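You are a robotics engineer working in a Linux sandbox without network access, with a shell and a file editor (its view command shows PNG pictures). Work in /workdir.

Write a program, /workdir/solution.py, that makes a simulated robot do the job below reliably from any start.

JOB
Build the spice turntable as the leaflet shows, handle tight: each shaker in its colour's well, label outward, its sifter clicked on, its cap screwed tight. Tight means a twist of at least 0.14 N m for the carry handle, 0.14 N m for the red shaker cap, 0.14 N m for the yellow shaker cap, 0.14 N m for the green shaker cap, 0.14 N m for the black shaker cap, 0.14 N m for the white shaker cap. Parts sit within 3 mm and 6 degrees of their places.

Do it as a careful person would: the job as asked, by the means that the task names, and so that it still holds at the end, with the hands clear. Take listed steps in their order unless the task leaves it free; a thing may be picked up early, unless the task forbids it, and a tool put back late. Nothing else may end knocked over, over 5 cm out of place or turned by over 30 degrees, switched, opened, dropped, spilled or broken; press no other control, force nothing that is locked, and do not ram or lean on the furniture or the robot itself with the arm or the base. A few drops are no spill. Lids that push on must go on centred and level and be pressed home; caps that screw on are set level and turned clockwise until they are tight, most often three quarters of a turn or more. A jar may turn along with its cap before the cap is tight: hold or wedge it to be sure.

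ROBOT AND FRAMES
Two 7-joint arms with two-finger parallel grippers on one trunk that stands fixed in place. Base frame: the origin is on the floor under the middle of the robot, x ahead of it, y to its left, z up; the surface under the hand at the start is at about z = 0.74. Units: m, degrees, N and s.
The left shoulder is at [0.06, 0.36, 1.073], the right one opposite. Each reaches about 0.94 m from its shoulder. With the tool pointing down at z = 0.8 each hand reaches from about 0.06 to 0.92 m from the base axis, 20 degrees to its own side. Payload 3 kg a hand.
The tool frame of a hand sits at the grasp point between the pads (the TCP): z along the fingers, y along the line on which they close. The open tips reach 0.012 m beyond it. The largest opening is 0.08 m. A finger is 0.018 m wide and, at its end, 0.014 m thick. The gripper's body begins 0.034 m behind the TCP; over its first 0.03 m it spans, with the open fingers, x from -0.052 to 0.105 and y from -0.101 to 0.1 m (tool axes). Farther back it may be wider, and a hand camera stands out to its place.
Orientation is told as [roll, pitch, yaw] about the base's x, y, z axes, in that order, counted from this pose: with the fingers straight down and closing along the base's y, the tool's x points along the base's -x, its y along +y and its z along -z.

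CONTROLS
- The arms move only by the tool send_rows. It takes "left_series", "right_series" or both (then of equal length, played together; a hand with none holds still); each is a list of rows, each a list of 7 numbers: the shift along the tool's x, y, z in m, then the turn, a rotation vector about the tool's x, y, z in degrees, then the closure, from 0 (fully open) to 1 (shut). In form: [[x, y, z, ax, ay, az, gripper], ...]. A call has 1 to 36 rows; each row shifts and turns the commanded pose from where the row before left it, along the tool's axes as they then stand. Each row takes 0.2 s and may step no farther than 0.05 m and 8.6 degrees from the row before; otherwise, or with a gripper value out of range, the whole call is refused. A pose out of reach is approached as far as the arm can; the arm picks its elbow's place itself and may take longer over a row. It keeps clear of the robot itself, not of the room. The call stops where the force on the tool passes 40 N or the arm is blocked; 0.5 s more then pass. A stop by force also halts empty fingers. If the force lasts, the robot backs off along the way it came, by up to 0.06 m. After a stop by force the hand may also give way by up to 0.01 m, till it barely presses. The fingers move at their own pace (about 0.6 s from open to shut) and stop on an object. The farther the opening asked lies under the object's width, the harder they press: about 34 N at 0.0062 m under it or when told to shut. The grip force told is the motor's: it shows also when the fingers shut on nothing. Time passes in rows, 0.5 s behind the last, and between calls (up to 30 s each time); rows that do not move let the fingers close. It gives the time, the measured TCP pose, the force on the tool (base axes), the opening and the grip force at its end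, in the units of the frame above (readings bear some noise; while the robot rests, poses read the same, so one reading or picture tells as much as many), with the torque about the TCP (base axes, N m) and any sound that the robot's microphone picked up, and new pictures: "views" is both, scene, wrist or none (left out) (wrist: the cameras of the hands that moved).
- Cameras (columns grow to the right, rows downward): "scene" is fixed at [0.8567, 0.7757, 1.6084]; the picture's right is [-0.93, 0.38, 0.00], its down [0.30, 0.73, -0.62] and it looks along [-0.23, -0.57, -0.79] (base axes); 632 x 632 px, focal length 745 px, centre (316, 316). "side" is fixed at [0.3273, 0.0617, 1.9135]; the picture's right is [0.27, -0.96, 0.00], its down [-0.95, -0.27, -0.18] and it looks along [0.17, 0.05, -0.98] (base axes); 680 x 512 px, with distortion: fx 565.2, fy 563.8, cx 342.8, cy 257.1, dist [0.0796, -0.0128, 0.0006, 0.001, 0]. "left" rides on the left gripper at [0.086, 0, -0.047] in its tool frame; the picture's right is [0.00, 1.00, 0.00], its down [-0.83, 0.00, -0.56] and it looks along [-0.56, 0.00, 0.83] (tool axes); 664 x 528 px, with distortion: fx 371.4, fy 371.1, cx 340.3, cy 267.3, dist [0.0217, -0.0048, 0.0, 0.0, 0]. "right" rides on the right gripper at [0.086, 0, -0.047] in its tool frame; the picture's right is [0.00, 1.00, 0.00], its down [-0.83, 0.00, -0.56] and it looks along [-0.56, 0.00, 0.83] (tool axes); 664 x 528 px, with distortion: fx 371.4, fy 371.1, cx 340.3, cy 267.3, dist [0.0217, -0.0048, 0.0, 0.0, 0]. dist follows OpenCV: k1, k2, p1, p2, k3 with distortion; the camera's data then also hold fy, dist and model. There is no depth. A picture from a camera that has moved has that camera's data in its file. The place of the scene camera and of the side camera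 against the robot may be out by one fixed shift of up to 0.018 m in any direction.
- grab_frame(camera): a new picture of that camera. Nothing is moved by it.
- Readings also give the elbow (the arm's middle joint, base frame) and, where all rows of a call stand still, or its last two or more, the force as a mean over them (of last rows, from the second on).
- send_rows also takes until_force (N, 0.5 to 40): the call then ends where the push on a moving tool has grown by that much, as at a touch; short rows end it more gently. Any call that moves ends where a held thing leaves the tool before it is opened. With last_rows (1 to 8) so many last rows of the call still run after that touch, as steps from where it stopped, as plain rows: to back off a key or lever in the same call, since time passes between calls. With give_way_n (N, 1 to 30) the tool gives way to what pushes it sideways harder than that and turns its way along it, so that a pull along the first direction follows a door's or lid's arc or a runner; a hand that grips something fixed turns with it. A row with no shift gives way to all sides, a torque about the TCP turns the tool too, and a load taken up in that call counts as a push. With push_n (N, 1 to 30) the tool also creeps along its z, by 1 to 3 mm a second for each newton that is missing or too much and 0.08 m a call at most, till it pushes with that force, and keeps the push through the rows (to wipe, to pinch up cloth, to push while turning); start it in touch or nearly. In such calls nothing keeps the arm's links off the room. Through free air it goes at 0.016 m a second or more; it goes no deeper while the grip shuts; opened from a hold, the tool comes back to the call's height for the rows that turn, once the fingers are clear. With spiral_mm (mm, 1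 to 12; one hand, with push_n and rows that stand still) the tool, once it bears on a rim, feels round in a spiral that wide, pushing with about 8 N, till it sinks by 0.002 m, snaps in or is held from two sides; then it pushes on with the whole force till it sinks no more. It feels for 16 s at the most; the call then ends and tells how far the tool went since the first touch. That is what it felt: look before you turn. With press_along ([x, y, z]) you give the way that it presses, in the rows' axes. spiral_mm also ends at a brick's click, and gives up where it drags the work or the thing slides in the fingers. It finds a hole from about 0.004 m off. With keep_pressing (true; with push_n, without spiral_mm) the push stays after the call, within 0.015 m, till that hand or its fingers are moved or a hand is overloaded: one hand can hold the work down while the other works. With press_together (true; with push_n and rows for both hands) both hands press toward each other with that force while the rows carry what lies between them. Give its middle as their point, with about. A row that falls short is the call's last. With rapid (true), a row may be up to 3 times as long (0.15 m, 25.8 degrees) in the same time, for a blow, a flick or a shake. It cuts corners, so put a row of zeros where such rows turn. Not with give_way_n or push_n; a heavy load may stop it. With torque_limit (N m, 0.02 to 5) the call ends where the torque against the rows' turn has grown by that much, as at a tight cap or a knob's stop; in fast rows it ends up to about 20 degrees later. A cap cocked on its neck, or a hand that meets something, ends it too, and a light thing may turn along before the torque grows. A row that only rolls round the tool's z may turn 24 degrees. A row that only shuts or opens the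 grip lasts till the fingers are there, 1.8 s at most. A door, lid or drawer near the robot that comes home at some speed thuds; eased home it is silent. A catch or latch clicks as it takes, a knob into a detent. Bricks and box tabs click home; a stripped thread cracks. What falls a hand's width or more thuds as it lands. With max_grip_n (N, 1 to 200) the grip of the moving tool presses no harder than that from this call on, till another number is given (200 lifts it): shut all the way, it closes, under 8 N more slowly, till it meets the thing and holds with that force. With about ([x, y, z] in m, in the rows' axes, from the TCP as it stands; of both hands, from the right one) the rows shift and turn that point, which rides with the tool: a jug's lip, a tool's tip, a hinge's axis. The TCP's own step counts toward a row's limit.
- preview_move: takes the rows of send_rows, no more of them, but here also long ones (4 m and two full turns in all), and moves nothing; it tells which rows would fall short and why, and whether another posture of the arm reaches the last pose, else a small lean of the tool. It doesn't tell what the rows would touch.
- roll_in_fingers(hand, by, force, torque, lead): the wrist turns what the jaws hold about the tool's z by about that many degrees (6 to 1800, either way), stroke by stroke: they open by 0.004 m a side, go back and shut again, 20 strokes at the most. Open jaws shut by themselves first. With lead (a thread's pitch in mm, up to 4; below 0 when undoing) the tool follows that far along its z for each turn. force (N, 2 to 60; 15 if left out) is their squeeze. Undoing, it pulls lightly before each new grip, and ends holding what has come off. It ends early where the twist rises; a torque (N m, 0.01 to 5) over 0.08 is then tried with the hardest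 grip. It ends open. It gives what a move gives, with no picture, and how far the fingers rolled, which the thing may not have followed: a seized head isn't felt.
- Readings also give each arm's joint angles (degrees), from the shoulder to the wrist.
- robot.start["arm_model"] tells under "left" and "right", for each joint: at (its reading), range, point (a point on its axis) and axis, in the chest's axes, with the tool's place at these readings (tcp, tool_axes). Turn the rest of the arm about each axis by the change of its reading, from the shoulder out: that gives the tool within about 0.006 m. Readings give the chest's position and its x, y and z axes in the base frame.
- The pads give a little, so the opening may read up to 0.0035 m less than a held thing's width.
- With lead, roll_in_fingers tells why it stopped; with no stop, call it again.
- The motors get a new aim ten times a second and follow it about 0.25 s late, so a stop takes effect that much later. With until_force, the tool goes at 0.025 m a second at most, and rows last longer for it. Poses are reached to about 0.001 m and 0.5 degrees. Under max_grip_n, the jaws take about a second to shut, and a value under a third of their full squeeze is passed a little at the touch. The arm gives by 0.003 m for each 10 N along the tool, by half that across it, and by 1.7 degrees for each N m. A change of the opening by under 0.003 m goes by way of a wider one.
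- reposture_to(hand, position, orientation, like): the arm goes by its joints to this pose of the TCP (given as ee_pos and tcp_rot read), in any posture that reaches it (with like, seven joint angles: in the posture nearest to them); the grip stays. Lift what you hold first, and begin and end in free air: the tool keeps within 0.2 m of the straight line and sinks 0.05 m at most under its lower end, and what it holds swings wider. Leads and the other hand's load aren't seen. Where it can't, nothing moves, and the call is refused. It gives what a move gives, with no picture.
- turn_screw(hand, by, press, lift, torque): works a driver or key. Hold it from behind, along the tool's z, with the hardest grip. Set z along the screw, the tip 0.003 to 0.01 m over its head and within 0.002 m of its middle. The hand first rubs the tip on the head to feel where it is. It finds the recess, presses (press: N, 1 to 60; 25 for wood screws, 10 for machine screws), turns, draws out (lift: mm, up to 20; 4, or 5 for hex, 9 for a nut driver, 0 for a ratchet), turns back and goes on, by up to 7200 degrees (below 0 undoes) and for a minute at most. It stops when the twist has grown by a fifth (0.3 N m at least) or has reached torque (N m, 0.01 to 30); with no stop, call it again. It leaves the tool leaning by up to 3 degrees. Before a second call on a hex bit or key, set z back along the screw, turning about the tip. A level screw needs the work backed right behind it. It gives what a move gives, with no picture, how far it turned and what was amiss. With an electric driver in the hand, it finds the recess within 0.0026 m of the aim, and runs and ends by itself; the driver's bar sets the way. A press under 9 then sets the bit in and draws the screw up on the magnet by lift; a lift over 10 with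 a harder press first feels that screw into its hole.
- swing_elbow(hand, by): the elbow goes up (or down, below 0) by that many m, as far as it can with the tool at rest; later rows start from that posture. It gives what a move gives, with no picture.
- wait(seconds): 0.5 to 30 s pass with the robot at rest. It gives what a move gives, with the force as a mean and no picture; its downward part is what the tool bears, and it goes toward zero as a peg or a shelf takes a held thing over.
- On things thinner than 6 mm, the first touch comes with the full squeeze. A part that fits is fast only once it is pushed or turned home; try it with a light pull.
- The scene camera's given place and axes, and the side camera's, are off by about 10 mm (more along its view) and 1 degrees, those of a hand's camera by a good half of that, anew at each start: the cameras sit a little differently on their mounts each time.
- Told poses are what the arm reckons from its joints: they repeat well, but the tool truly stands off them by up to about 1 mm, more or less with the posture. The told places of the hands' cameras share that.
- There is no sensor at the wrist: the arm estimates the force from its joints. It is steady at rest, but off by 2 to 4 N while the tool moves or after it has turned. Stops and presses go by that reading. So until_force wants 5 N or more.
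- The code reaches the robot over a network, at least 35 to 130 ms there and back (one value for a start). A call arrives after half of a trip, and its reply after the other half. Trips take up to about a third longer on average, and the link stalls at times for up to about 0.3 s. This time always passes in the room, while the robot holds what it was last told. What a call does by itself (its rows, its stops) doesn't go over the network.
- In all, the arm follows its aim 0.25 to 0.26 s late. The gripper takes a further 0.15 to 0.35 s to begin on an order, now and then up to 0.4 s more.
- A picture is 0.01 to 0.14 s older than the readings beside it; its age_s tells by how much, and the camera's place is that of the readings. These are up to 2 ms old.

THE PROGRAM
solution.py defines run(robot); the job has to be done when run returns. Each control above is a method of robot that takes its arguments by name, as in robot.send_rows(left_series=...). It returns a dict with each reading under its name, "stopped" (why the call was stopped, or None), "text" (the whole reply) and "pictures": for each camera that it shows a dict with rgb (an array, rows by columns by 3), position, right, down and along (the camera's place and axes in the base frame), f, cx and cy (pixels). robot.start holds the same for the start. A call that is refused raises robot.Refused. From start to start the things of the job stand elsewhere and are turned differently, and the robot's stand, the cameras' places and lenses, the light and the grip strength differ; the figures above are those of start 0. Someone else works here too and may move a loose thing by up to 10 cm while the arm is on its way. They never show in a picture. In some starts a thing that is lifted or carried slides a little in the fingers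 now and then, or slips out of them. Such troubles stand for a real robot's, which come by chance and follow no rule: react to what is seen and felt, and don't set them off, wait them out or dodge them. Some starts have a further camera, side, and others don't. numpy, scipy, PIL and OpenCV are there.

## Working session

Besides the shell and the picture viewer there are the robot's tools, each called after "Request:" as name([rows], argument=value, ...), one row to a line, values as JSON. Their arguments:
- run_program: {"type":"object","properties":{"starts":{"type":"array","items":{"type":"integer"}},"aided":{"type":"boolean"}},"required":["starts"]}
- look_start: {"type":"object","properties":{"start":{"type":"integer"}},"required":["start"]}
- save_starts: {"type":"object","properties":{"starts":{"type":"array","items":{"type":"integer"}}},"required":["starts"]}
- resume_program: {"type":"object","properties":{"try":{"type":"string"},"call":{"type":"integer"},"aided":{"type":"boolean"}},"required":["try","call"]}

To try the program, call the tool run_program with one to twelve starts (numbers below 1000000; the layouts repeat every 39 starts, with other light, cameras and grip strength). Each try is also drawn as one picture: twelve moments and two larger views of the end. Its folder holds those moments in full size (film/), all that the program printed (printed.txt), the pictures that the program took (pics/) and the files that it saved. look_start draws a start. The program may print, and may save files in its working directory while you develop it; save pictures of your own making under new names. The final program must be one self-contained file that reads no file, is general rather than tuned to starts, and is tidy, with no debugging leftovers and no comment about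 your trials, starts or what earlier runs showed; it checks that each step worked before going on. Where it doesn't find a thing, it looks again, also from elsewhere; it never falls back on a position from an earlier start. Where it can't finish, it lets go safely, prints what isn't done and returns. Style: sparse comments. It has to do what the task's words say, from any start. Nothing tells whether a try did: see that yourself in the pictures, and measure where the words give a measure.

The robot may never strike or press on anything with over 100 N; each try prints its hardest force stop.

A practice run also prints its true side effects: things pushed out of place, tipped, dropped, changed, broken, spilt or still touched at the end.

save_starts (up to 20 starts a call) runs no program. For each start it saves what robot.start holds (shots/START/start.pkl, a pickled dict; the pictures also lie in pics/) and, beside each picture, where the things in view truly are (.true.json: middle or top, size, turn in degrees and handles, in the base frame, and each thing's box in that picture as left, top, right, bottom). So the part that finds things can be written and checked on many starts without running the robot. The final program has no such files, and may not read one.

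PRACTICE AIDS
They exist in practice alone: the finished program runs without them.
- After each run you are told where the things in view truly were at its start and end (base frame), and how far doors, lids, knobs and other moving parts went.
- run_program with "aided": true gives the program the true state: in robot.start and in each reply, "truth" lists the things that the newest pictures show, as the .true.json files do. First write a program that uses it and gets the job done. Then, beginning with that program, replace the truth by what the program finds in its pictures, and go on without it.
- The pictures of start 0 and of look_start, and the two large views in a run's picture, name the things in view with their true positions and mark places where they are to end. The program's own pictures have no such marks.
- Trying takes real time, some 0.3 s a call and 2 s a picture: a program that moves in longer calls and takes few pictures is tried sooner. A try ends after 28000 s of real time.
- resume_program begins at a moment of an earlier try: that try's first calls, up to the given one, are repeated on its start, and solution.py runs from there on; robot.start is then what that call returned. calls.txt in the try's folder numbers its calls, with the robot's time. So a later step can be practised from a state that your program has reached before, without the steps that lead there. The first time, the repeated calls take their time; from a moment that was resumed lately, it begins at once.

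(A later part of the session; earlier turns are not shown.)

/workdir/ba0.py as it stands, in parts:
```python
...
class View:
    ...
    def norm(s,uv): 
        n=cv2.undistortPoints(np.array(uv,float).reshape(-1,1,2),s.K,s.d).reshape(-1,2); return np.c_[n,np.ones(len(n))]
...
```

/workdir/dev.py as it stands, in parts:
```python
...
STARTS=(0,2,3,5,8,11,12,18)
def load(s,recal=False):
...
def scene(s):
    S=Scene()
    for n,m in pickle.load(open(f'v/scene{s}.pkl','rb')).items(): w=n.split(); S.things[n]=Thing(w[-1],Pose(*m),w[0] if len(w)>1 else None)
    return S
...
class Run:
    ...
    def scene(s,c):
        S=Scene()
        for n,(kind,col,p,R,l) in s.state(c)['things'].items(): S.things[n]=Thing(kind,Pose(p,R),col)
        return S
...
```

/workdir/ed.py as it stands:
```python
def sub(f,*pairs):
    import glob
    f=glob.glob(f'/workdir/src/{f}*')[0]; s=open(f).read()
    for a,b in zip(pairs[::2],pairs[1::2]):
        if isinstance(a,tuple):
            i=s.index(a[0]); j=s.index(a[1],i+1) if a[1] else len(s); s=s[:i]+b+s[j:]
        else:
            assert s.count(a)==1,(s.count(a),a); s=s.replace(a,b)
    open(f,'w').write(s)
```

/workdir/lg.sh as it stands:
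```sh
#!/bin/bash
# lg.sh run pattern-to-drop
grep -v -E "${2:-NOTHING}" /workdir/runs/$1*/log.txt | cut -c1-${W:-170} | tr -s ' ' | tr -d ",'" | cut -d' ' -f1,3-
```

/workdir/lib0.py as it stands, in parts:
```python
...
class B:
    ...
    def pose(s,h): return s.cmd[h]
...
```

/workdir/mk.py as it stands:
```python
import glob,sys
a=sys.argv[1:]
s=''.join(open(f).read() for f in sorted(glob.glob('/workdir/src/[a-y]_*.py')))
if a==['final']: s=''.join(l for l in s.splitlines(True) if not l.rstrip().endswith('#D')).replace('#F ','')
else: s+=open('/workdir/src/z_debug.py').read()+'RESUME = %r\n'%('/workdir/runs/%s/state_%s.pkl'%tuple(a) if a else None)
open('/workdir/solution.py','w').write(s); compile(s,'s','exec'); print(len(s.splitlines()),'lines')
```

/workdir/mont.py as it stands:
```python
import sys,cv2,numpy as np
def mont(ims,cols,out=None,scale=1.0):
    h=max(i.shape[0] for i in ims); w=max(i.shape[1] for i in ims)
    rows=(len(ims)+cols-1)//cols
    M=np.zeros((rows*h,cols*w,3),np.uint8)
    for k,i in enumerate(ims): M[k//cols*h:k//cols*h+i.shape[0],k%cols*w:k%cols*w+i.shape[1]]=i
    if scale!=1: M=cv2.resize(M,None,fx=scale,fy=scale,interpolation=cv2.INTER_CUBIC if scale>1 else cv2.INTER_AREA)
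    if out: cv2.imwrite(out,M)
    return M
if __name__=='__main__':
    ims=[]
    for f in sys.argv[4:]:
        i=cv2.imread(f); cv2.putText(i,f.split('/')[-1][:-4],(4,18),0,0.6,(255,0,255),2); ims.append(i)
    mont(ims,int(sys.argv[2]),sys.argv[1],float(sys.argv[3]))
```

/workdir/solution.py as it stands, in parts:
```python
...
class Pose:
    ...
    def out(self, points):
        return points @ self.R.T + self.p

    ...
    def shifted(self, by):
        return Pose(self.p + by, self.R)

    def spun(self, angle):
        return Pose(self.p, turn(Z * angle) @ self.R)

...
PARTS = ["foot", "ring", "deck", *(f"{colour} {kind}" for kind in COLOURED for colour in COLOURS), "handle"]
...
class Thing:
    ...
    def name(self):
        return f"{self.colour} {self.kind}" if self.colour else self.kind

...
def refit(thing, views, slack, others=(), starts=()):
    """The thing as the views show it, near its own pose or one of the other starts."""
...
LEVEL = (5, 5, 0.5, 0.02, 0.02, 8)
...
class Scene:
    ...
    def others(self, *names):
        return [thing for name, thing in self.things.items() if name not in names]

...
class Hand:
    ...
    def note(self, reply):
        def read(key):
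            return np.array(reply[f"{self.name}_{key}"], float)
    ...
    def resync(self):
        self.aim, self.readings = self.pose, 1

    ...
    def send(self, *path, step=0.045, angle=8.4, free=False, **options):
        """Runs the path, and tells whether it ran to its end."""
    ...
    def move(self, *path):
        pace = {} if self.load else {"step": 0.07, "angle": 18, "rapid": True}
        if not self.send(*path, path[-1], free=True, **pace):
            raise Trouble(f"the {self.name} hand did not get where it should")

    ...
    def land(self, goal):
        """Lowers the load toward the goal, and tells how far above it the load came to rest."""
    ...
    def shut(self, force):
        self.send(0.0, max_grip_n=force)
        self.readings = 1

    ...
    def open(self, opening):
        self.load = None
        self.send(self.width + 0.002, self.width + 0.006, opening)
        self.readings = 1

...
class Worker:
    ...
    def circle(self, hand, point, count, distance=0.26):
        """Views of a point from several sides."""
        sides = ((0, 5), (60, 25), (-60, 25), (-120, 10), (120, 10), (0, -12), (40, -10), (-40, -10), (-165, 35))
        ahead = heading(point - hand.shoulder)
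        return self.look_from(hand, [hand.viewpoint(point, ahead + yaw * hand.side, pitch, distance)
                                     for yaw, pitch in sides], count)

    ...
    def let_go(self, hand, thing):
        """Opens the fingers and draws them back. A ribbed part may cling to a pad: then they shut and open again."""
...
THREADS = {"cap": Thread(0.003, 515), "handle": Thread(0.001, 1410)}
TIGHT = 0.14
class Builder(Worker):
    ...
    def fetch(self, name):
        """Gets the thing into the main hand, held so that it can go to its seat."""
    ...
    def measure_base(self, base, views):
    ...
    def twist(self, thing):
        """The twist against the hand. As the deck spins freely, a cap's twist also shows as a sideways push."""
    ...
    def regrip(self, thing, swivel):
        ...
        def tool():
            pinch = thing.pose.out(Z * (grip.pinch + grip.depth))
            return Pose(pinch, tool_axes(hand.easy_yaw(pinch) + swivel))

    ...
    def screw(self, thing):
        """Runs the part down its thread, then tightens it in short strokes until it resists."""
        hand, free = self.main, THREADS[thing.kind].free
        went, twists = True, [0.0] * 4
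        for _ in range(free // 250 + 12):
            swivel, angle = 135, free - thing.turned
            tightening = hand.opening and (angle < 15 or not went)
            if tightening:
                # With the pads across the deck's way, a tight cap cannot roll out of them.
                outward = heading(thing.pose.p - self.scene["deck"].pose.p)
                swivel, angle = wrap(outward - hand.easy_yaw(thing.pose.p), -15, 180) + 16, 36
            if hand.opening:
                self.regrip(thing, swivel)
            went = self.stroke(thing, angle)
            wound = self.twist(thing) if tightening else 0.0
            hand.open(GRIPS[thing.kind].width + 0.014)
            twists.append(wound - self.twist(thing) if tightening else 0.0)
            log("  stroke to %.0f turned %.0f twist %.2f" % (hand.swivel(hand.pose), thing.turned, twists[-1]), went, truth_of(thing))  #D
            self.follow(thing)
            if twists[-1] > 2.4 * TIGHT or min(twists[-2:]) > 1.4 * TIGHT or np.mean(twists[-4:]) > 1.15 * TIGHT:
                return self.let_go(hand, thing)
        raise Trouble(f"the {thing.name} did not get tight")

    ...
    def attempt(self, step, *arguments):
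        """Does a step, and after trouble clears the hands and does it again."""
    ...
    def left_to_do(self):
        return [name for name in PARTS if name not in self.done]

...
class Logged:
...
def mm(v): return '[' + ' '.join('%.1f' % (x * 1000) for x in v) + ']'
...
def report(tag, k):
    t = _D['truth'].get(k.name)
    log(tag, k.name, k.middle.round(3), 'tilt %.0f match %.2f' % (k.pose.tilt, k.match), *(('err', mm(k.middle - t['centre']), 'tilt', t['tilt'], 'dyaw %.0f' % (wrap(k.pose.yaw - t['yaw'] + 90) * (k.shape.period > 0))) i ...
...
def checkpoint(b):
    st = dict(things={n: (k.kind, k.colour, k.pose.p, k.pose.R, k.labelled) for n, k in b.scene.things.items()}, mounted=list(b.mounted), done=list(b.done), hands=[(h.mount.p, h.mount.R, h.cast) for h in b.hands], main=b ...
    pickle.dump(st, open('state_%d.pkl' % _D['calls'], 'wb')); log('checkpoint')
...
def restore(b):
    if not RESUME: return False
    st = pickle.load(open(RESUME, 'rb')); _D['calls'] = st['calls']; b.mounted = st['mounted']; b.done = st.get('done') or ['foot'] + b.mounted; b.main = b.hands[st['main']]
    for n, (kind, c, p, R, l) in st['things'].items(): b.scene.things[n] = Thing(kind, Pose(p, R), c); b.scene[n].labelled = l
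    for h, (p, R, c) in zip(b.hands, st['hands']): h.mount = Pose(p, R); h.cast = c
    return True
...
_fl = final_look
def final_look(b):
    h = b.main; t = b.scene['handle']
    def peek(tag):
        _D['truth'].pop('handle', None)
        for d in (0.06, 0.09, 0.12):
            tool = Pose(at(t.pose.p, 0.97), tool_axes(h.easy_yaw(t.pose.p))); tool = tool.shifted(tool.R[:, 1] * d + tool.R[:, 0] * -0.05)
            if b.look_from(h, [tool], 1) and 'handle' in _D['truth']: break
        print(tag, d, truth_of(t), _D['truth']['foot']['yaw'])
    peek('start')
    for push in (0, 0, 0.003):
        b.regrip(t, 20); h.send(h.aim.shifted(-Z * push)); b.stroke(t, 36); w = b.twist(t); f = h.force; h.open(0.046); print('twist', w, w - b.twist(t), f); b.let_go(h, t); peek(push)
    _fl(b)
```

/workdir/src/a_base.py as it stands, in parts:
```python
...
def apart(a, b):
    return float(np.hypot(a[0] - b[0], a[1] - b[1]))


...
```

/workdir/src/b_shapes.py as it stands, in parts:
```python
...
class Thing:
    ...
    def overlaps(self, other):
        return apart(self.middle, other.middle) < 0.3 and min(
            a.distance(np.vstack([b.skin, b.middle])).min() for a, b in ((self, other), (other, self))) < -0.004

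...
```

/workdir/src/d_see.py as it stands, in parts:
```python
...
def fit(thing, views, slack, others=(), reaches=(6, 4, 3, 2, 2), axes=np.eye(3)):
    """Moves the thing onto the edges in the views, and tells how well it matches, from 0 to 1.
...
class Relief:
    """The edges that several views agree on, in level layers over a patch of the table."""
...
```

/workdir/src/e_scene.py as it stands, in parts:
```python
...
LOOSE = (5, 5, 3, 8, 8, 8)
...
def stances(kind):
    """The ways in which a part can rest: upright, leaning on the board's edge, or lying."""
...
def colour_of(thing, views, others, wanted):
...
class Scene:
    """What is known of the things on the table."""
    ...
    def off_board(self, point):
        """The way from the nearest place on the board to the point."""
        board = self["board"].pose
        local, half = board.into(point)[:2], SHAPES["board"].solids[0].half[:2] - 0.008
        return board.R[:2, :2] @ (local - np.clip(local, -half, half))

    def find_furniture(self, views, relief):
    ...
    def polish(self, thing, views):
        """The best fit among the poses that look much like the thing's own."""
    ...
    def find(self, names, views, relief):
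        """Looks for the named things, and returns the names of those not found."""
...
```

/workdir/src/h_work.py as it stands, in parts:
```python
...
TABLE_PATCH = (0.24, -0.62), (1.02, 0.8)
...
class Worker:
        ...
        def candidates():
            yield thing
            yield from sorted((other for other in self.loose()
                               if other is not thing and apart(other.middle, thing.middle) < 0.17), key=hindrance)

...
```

```bash
cd /workdir && ./lg.sh 037_start18 "press|  true|shut|above|down |base|preview" | head -50
```

```text
900 checkpoint
901 pick green cap left tool [ 0.605 -0.186 0.767] swivel 0 lean [ 0. -0. 0.] open 0.058
904 confirm green cap [0.1 -1.0 -0.0] 0.89 1
907 confirm green cap [-0.1 -0.1 -0.0] 0.9 1
907 confirm green cap [0.1 0.0 -0.0] 0.89 2
907 seen False green cap [ 0.605 -0.187 0.762] tilt 0 match 0.89 err [0.1 -1.1 -0.2] tilt 0 dyaw -0
918 hold green cap [-0.2 0.1 -0.2] [0.2 -0.2 0.0] [-0. 0.3 -0. ] 0.89 0.91 true-seen ([0.4 0.5 -0.2] 0) 
925 stroke to -135 turned 268 twist 0.00 True ([0.72 0.016 0.867] 129.0 0 26.0 -115.0)
926 follow [0.4 0.3 -2.5] green cap [0.72 0.016 0.866] tilt 0 match 0.85 err [-0.1 -0.3 -0.6] tilt 0 dyaw 0
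931 stroke to -112 turned 515 twist 0.00 True ([0.72 0.016 0.865] -118.0 0 26.0 -115.0)
932 follow [-0.5 -0.6 -2.0] green cap [0.719 0.015 0.864] tilt 0 match 0.85 err [-0.6 -0.9 -0.5] tilt 0 dyaw -0
938 stroke to -8 turned 550 twist 0.60 True ([0.714 0.012 0.864] -150.0 0 20.0 -122.0)
939 follow [-5.4 -4.2 -1.0] green cap [0.714 0.011 0.863] tilt 0 match 0.92 err [-0.0 -1.1 -0.5] tilt 0 dyaw 0
940 let go [-0.9 -1.8 4.2] 0.89 ([1.0 0.2 -0.2] 0) 
947 inspect [-0.9 -0.4 -0.0] red cap [0.635 0.102 0.864] tilt 0 match 0.12 err [114.4 161.1 90.5] tilt 90 dyaw -0
947 inspect [1.8 0.5 0.0] white cap [0.706 0.13 0.864] tilt 0 match 0.83 err [-0.4 -0.4 -0.1] tilt 0 dyaw -0
947 inspect [0.2 0.4 0.1] yellow cap [0.643 0.03 0.864] tilt 0 match 0.89 err [-0.1 -0.4 -0.1] tilt 0 dyaw -0
947 inspect [1.7 0.5 -0.3] black cap [0.753 0.074 0.863] tilt 0 match 0.87 err [0.8 -0.4 -0.7] tilt 0 dyaw 0
947 inspect [-0.9 1.1 -0.1] green cap [0.714 0.011 0.863] tilt 0 match 0.85 err [-0.3 -0.6 -0.6] tilt 0 dyaw 0
947 checkpoint
1005 review [red shaker]
1005 refound red shaker [ 0.551 -0.017 0.773] tilt 89 match 0.40 err [8.4 11.3 0.2] tilt 90 dyaw -180
1009 pick red shaker right tool [ 0.559 -0.006 0.775] swivel -27 lean [ 4. -3. 0.] open 0.058
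1012 confirm red shaker [-0.7 0.6 -0.1] 0.5 1
1015 confirm red shaker [0.1 0.7 -0.8] 0.47 1
1015 confirm red shaker [0.3 -0.3 -0.2] 0.48 2
1015 seen False red shaker [ 0.551 -0.016 0.772] tilt 89 match 0.48 err [8.1 12.3 -0.9] tilt 90 dyaw 179
1021 hold red shaker [-0.0 0.1 -0.1] [-0.1 0.3 -0.1] [-0. 0.1 0. ] 0.5 0.49 true-seen ([14.8 -1.2 -2.4] 90) 
1027 landed -1.9
1031 pick red shaker right tool [ 0.415 -0.036 0.764] swivel -19 lean [-42. 15. 0.] open 0.058
1034 confirm red shaker [-0.1 -0.5 -0.5] 0.51 1
1037 confirm red shaker [-0.9 -0.1 -0.5] 0.51 1
1037 confirm red shaker [0.1 -0.3 -0.6] 0.53 2
1037 seen False red shaker [ 0.409 -0.051 0.76 ] tilt 91 match 0.53 err [3.8 13.2 -0.6] tilt 90 dyaw -180
1043 hold red shaker [-0.1 0.6 0.7] [-0.1 -0.1 0.1] [ 0. -0.1 -0.2] 0.81 0.83 true-seen ([9.9 -1.1 8.7] 90) 
1049 landed 18.9
1051 untwist right [ -57. 33. 76. 151. 21. 31. -120.]
1053 now [ 46. -18. -24. 145. 41. 64. -120.]
1055 stop right [2.3 -0.9 2.5] [-0.4 0.2 -0.1] [-0.5 -1.7 0.8]
1058 confirm red shaker [1.3 0.0 -0.0] 0.23 1
1072 review [red shaker]
1128 review [red shaker]
1128 refound red shaker [ 0.39 -0.109 0.793] tilt 2 match 0.34 err [-0.0 0.4 6.1] tilt 180 dyaw 90
1128 TROUBLE the red shaker was not where it should be
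1131 confirm red shaker [0.5 0.0 -0.0] 0.31 1
1145 review [red shaker]
1201 review [red shaker]
1259 review [red shaker]
1259 refound red shaker [ 0.39 -0.108 0.796] tilt 0 match 0.42 err [-0.2 0.6 9.2] tilt 180 dyaw 88
1259 TROUBLE the red shaker was not where it should be
```

```bash
cd /workdir && python3 - <<'E'
from ed import sub
sub('h_',' and name not in self.done[1:]]',']')
sub('i_',('        for rider in [Thing','    def stretch'),'''
    def inspect(self):
        """Looks the finished turntable over, and strikes off what is no longer in its place."""
        deck = self.scene["deck"]
        views = self.circle(self.main, deck.middle + Z * 0.05, 2)
        self.measure_base(deck, views)
        for top in [thing for thing in self.scene.others() if thing.kind in THREADS]:
            seen = refit(top, views, LEVEL, self.scene.others(top.name))
            report(f"inspect {mm(seen.pose.p - top.pose.p)}", seen)  #D
            if seen.certainty < 0.6:
                self.done = [name for name in self.done if name.split()[0] != top.name.split()[0]]

''',('        for _ in range(len(PARTS) + 5):','    def left_to_do'),'''        for name in self.left_to_do():
            checkpoint(self)  #D
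            self.attempt(self.install_next, name.split()[-1])
        self.attempt(self.inspect)

''')
E
tail -14 solution.py > exp.txt; ls runs/030_start2 | grep state | sort -t_ -k2 -n | tail -1
```

```text
state_892.pkl
```

```bash
cd /workdir && python3 mk.py 030_start2 892 && cat exp.txt >> solution.py && tail -15 solution.py | head -4
```

```text
1799 lines
RESUME = '/workdir/runs/030_start2/state_892.pkl'

_fl = final_look
def final_look(b):
```

Request:
resume_program(try="030_start2", call=892, aided=true)

```text
start 2: the program ran to its end; ended at 1320 s after 178 calls; force stops 0; side effects: none; picture: runs/038_start2/film.png
truly, at the start (base frame, m): turntable foot middle [0.658, 0.157, 0.784], turned -179.0 degrees; bearing ring middle [0.74, 0.305, 0.756], turned -90.0 degrees; turntable deck middle [0.705, 0.534, 0.766], turned 30.0 degrees; chili shaker middle [0.42, 0.137, 0.761], turned -52.0 degrees; mustard shaker middle [0.517, 0.37, 0.793], turned 25.0 degrees; dill shaker middle [0.417, 0.055, 0.761], turned -69.0 degrees; pepper shaker middle [0.679, 0.029, 0.793], turned -107.0 degrees; garlic shaker middle [0.501, -0.238, 0.781], turned -79.0 degrees; red sifter middle [0.834, -0.131, 0.744], turned 128.0 degrees; red shaker cap middle [0.459, -0.104, 0.75], turned 45.0 degrees; yellow sifter middle [0.348, 0.15, 0.744], turned 65.0 degrees; yellow shaker cap middle [0.717, -0.246, 0.75], turned 178.0 degrees; green sifter middle [0.548, -0.095, 0.756], turned 34.0 degrees; green shaker cap middle [0.662, -0.172, 0.762], turned 10.0 degrees; black sifter middle [0.613, 0.01, 0.756], turned -24.0 degrees; black shaker cap middle [0.642, -0.094, 0.762], turned 163.0 degrees
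truly, at the end (base frame, m): turntable foot middle [0.661, 0.158, 0.784], turned 179.0 degrees; bearing ring middle [0.661, 0.158, 0.774], turned -95.0 degrees; turntable deck middle [0.661, 0.159, 0.793], turned -22.0 degrees; chili shaker middle [0.638, 0.101, 0.827], turned -24.0 degrees; mustard shaker middle [0.708, 0.119, 0.827], turned 48.0 degrees; dill shaker middle [0.713, 0.192, 0.827], turned 120.0 degrees; pepper shaker middle [0.646, 0.219, 0.827], turned -168.0 degrees; garlic shaker middle [0.599, 0.163, 0.827], turned -95.0 degrees; red sifter middle [0.638, 0.101, 0.867], turned -166.0 degrees; red shaker cap middle [0.638, 0.101, 0.864], turned 58.0 degrees; yellow sifter middle [0.708, 0.119, 0.867], turned 55.0 degrees; yellow shaker cap middle [0.708, 0.119, 0.864], turned 153.0 degrees; green sifter middle [0.713, 0.192, 0.867], turned 39.0 degrees; green shaker cap middle [0.713, 0.192, 0.864], turned -15.0 degrees; black sifter middle [0.646, 0.219, 0.867], turned -154.0 degrees; black shaker cap middle [0.646, 0.219, 0.864], turned 108.0 degrees
start 0.12  180.0
twist 0.32999999999999996 0.27999999999999997 [-1.5 -2.  -0.4]
0 0.12  180.0
twist 0.315 0.335 [-2.2 -3.1  3.7]
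0 0.12  179.0
twist 0.24 0.295 [-5.6 -1.   4.3]
0.003 0.12  179.0
The turntable is built.
sim 1320.2 real 2099 cpu 7 calls 1070
```

```bash
cd /workdir && ./lg.sh 038_start2 "press|  true|shut|above|down |base|preview|confirm|follow" | tail -22 | cut -c1-120; python3 - <<'E'
s=open('solution.py').read()
s=s.replace("for d in (0.06, 0.09, 0.12):","for d in (0.08, 0.09, 0.07):").replace("tool.shifted(tool.R[:, 1] * d + tool.R[:, 0] * -0.05)","tool.shifted(tool.R[:, 0] * -d)")
s=s.replace("if twists[-1] > 2.4 * TIGHT or","if thing.turned > 1400 or twists[-1] > 2.4 * TIGHT or").replace("for push in (0, 0, 0.003):","for push in (0, 0, 0, 0, 0):")
s=s.replace("    _fl(b)\n","""    for dz, speed in ((0.0, 8.2), (-0.004, 8.2), (0.004, 8.2), (0, 3)):
        b.regrip(t, 20); h.open(0.046); h.move(h.aim.shifted(Z * dz)); h.shut(200); r = h.robot.wait(seconds=0.5); t0 = r['left_torque'][2]
        h.send(h.aim.spun(-30), angle=speed); ts = [h.torque[2]] + [h.robot.wait(seconds=0.6)['left_torque'][2] for _ in range(3)]; h.open(0.046)
        print(dz, speed, r['left_gripper_force'], r['left_gripper_width'], t0, ts, b.twist(t)); b.let_go(h, t); peek(dz)
""")
open('solution.py','w').write(s)
E
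```

```text
910 hold handle [-0.1 -0.1 -0.2] [-0.2 -0.6 -0.3] [ 0. 0. -0.] 0.71 0.7 true-seen None 
917 pull [-1.4 0.3 -5.8] 0.1
920 stroke to -135 turned 258 twist 0.00 True 
926 stroke to -135 turned 527 twist 0.00 True 
932 stroke to -135 turned 798 twist 0.00 True 
938 stroke to -135 turned 1068 twist 0.00 True 
944 stroke to -79 turned 1282 twist 0.00 False 
951 stroke to -109 turned 1318 twist 0.00 True 
957 stroke to 43 turned 1410 twist 0.00 True 
964 stroke to -98 turned 1446 twist 0.26 True 
971 stroke to -107 turned 1481 twist 0.31 True 
973 untwist left [ -39. 46. 70. 103. -48. 66. -123.]
975 now [ -41. 42. 76. 99. -43. 74. -126.]
975 untwist left [ -41. 42. 76. 99. -43. 74. -126.]
977 now [ 14. 16. 5. 101. -1. 62. -151.]
983 inspect [1.3 -0.4 0.3] yellow cap [0.709 0.119 0.865] tilt 0 match 0.82 err [0.9 -0.2 0.8] tilt 0 dyaw 0
983 inspect [0.2 -0.0 -0.1] red cap [0.638 0.101 0.864] tilt 0 match 0.82 err [0.1 -0.1 0.4] tilt 0 dyaw -0
983 inspect [-1.4 1.1 -0.0] green cap [0.714 0.192 0.864] tilt 0 match 0.86 err [0.9 -0.2 0.3] tilt 0 dyaw -0
983 inspect [-0.2 -0.4 -0.2] black cap [0.646 0.219 0.864] tilt 0 match 0.80 err [0.8 0.0 0.1] tilt 0 dyaw 0
983 inspect [-2.0 -1.0 0.0] handle [0.661 0.158 0.864] tilt 0 match 0.70
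983 inspect [-1.6 -0.6 -0.2] white cap [0.599 0.163 0.865] tilt 0 match 0.80
1070 END
```

Request:
resume_program(try="030_start2", call=892, aided=true)

```text
start 2: the program ran to its end; ended at 1403 s after 230 calls; force stops 0; side effects: none; picture: runs/039_start2/film.png
truly, at the start (base frame, m): turntable foot middle [0.658, 0.157, 0.784], turned -179.0 degrees; bearing ring middle [0.74, 0.305, 0.756], turned -90.0 degrees; turntable deck middle [0.705, 0.534, 0.766], turned 30.0 degrees; chili shaker middle [0.42, 0.137, 0.761], turned -52.0 degrees; mustard shaker middle [0.517, 0.37, 0.793], turned 25.0 degrees; dill shaker middle [0.417, 0.055, 0.761], turned -69.0 degrees; pepper shaker middle [0.679, 0.029, 0.793], turned -107.0 degrees; garlic shaker middle [0.501, -0.238, 0.781], turned -79.0 degrees; red sifter middle [0.834, -0.131, 0.744], turned 128.0 degrees; red shaker cap middle [0.459, -0.104, 0.75], turned 45.0 degrees; yellow sifter middle [0.348, 0.15, 0.744], turned 65.0 degrees; yellow shaker cap middle [0.717, -0.246, 0.75], turned 178.0 degrees; green sifter middle [0.548, -0.095, 0.756], turned 34.0 degrees; green shaker cap middle [0.662, -0.172, 0.762], turned 10.0 degrees; black sifter middle [0.613, 0.01, 0.756], turned -24.0 degrees; black shaker cap middle [0.642, -0.094, 0.762], turned 163.0 degrees
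truly, at the end (base frame, m): turntable foot middle [0.66, 0.159, 0.784], turned 179.0 degrees; turntable deck middle [0.66, 0.16, 0.793], turned -22.0 degrees; chili shaker middle [0.637, 0.103, 0.827], turned -24.0 degrees; mustard shaker middle [0.708, 0.12, 0.827], turned 48.0 degrees; dill shaker middle [0.713, 0.192, 0.827], turned 119.0 degrees; garlic shaker middle [0.598, 0.165, 0.827], turned -96.0 degrees; red shaker cap middle [0.637, 0.103, 0.864], turned 58.0 degrees; yellow shaker cap middle [0.708, 0.12, 0.864], turned 152.0 degrees; green shaker cap middle [0.713, 0.192, 0.864], turned -15.0 degrees; carry handle middle [0.66, 0.159, 0.864], turned -175.0 degrees
start 0.08 ([0.659, 0.158, 0.864], -145.0, 0, None, -21.0) 180.0
twist 0.45499999999999996 0.38499999999999995 [-1.3 -3.7  3. ]
0 0.08 ([0.66, 0.159, 0.864], -175.0, 0, None, -22.0) 180.0
twist 0.37 0.365 [-3.5 -4.3  3.5]
0 0.08 ([0.66, 0.159, 0.864], -175.0, 0, None, -22.0) 180.0
twist 0.47 0.39499999999999996 [-3.4  1.1  1.6]
0 0.08 ([0.66, 0.159, 0.864], -175.0, 0, None, -22.0) 180.0
twist 0.375 0.385 [-1.2 -0.3  4.7]
0 0.08 ([0.66, 0.159, 0.864], -175.0, 0, None, -22.0) 180.0
twist 0.435 0.38 [ 0.2 -1.5  2. ]
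0 0.08 ([0.66, 0.159, 0.864], -175.0, 0, None, -22.0) 179.0
0.0 8.2 27.4 0.0307 0.0 [np.float64(0.23), 0.21, 0.2, 0.16] -0.01
0.0 0.08 ([0.66, 0.159, 0.864], -175.0, 0, None, -22.0) 179.0
-0.004 8.2 27.0 0.0307 0.11 [np.float64(0.05), -0.06, -0.08, -0.12] -0.07
-0.004 0.08 ([0.66, 0.159, 0.864], -175.0, 0, None, -22.0) 179.0
0.004 8.2 26.6 0.0304 -0.09 [np.float64(0.15), 0.09, 0.09, 0.09] -0.065
0.004 0.08 ([0.66, 0.159, 0.864], -175.0, 0, None, -22.0) 179.0
0 3 26.7 0.0307 0.03 [np.float64(0.17), 0.17, 0.13, 0.14] -0.04
0 0.08 ([0.66, 0.159, 0.864], -175.0, 0, None, -22.0) 179.0
The turntable is built.
sim 1402.5 real 628 cpu 6 calls 1122
```

```bash
cd /workdir && python3 mk.py 030_start2 892 && cat >> solution.py <<'E'

def run(robot):
    robot = Logged(robot); b = Builder(robot); restore(b); h = b.main
    def test():
        z0 = h.pose.p[2]; out = []
        for i in range(9):
            h.note(robot.send_rows(left_series=[[0, 0, 0.0015, 0, 0, 0, 1]] + [[0, 0, 0, 0, 0, 0, 1]] * 2, max_grip_n=200)); out.append((round(float(z0 - h.pose.p[2]) * 1000, 1), float(h.force[2])))
            if h.stopped or z0 - h.pose.p[2] > 0.005 or h.force[2] > 32: break
        print(out); h.resync()
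    b.fetch('handle'); h.land(h.aim.shifted(-Z * 0.04)); test(); h.open(0.046); h.send(h.aim.shifted(Z * .05))
    b.regrip(b.scene['white cap'], 0); test(); h.open(0.056)
E
```

```text
1799 lines
```

Request:
resume_program(try="030_start2", call=892, aided=true)

```text
start 2: the program ran to its end; ended at 1133 s after 42 calls; force stops 0; side effects: none; picture: runs/040_start2/film.png
truly, at the start (base frame, m): turntable foot middle [0.658, 0.157, 0.784], turned -179.0 degrees; bearing ring middle [0.74, 0.305, 0.756], turned -90.0 degrees; turntable deck middle [0.705, 0.534, 0.766], turned 30.0 degrees; chili shaker middle [0.42, 0.137, 0.761], turned -52.0 degrees; mustard shaker middle [0.517, 0.37, 0.793], turned 25.0 degrees; dill shaker middle [0.417, 0.055, 0.761], turned -69.0 degrees; pepper shaker middle [0.679, 0.029, 0.793], turned -107.0 degrees; garlic shaker middle [0.501, -0.238, 0.781], turned -79.0 degrees; red sifter middle [0.834, -0.131, 0.744], turned 128.0 degrees; red shaker cap middle [0.459, -0.104, 0.75], turned 45.0 degrees; yellow sifter middle [0.348, 0.15, 0.744], turned 65.0 degrees; yellow shaker cap middle [0.717, -0.246, 0.75], turned 178.0 degrees; green sifter middle [0.548, -0.095, 0.756], turned 34.0 degrees; green shaker cap middle [0.662, -0.172, 0.762], turned 10.0 degrees; black sifter middle [0.613, 0.01, 0.756], turned -24.0 degrees; black shaker cap middle [0.642, -0.094, 0.762], turned 163.0 degrees
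truly, at the end (base frame, m): turntable foot middle [0.659, 0.157, 0.784], turned -180.0 degrees; turntable deck middle [0.66, 0.157, 0.793], turned -22.0 degrees; chili shaker middle [0.637, 0.099, 0.827], turned -23.0 degrees; mustard shaker middle [0.708, 0.118, 0.827], turned 48.0 degrees; dill shaker middle [0.712, 0.191, 0.827], turned 120.0 degrees; pepper shaker middle [0.644, 0.217, 0.827], turned -167.0 degrees; garlic shaker middle [0.599, 0.161, 0.827], turned -94.0 degrees; red shaker cap middle [0.637, 0.099, 0.864], turned 59.0 degrees; yellow shaker cap middle [0.708, 0.118, 0.864], turned 153.0 degrees; green shaker cap middle [0.712, 0.191, 0.864], turned -14.0 degrees; black shaker cap middle [0.644, 0.217, 0.864], turned 109.0 degrees; white shaker cap middle [0.599, 0.161, 0.864], turned -57.0 degrees; carry handle middle [0.45, 0.259, 0.796], turned 66.0 degrees; turntable board middle [0.64, 0.17, 0.746], turned -90.0 degrees; turntable leaflet middle [0.905, 0.17, 0.873], turned -90.0 degrees
[(0.0, 8.0), (-0.2, 11.2), (-0.2, 13.4), (-0.1, 18.0), (-0.1, 19.6), (0.6, 23.7), (2.0, 25.1), (3.6, 27.5), (5.9, 25.1)]
[(0.1, 1.4), (0.1, 3.9), (0.2, 6.1), (0.5, 9.6), (0.5, 12.7), (0.7, 18.6), (0.9, 20.8), (0.9, 22.7), (1.0, 25.2)]
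```

```bash
cd /workdir && nproc && cat > t2.py <<'E'
from dev import *
from multiprocessing import Pool
def one(s):
    cv2.setNumThreads(1)
    V,T,H=load(s); t0=time.time(); rel=Relief(V,*TABLE_PATCH); S=Scene(); S.find_furniture(V,rel); S.find(['foot'],V,rel); left=S.find(PARTS,V,rel); bad=[]
    for k in S.others('board','leaflet'):
        t=T.get(k.name)
        if t and (np.linalg.norm(k.middle-t['centre'])>.0025 or abs(k.pose.tilt-t['tilt'])>4 or k.certainty<1): bad.append((k.name,mm(k.middle-t['centre']),round(k.pose.tilt),t['tilt'],round(k.certainty,2)))
    return s,round(time.time()-t0),left,bad
with Pool(4) as p:
    for r in p.map(one,STARTS): print(r)
E
OMP_NUM_THREADS=1 python3 t2.py; python3 mk.py
```

```text
2
(0, 48, [], [])
(2, 43, [], [])
(3, 44, [], [])
(5, 46, [], [])
(8, 50, [], [('black cap', '[-0.6 -0.3 -0.5]', 23, 23, 0.95)])
(11, 52, [], [('black sifter', '[-1.4 2.5 1.2]', 0, 0, 0.89)])
(12, 49, ['white shaker'], [])
(18, 55, [], [])
1799 lines
```

```bash
cd /workdir && grep -E "found (white shaker)|review" runs/032_start12/log.txt | head -3 | cut -c1-150; cat > t1.py <<'E'
from dev import *
V,T,H=load(12); print(T['white shaker']); rel=Relief(V,*TABLE_PATCH); S=scene(12); S.things.pop('white shaker',None); c=np.array(T['white shaker']['centre']); print(S.off_board(c))
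for t in rel.candidates('shaker',stances('shaker'),40):
    if apart(t.middle,c)<.04:
        fit(t,V,LOOSE,S.others()); p=S.polish(t,V); print(mm(t.middle-c),round(t.pose.tilt),round(t.match,2),mm(p.middle-c),round(p.pose.tilt),round(p.match,2),[o.name for o in S.others('board') if o.overlaps(p)],colour_of(p,V,S.others(),['white shaker']))
E
python3 t1.py
```

```text
96 76 found white shaker [ 0.873 -0.24   0.78 ] tilt 0 match 0.48 err [0.3 1.1 -0.6] tilt 0 dyaw -0
929 1063 review ['black cap']
{'name': 'garlic shaker', 'centre': [0.873, -0.241, 0.781], 'size': [0.042, 0.042, 0.082], 'yaw': 170.0, 'tilt': 0, 'foot_top_z': [0.74, 0.822]}
[0.041 0.   ]
```

```bash
cd /workdir && cat > t1.py <<'E'
from dev import *
V,T,H=load(12); rel=Relief(V,*TABLE_PATCH); S=scene(12); print('white shaker' in S.things, len(V)); c=np.array(T['white shaker']['centre'])
for i,t in enumerate(rel.candidates('shaker',stances('shaker'),200)):
    n=[k for k in T if k.endswith('shaker') and apart(t.middle,T[k]['centre'])<.02]
    if n: print(i,n,mm(t.middle-T[n[0]]['centre']),round(t.pose.tilt))
E
python3 t1.py
```

```text
False 17
0 ['green shaker'] [-1.0 0.0 0.0] 0
1 ['black shaker'] [1.0 2.0 0.0] 0
2 ['yellow shaker'] [-1.0 0.0 0.0] 90
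3 ['yellow shaker'] [15.0 0.0 0.0] 90
4 ['red shaker'] [1.0 0.0 0.0] 90
6 ['red shaker'] [15.0 2.0 0.0] 90
```

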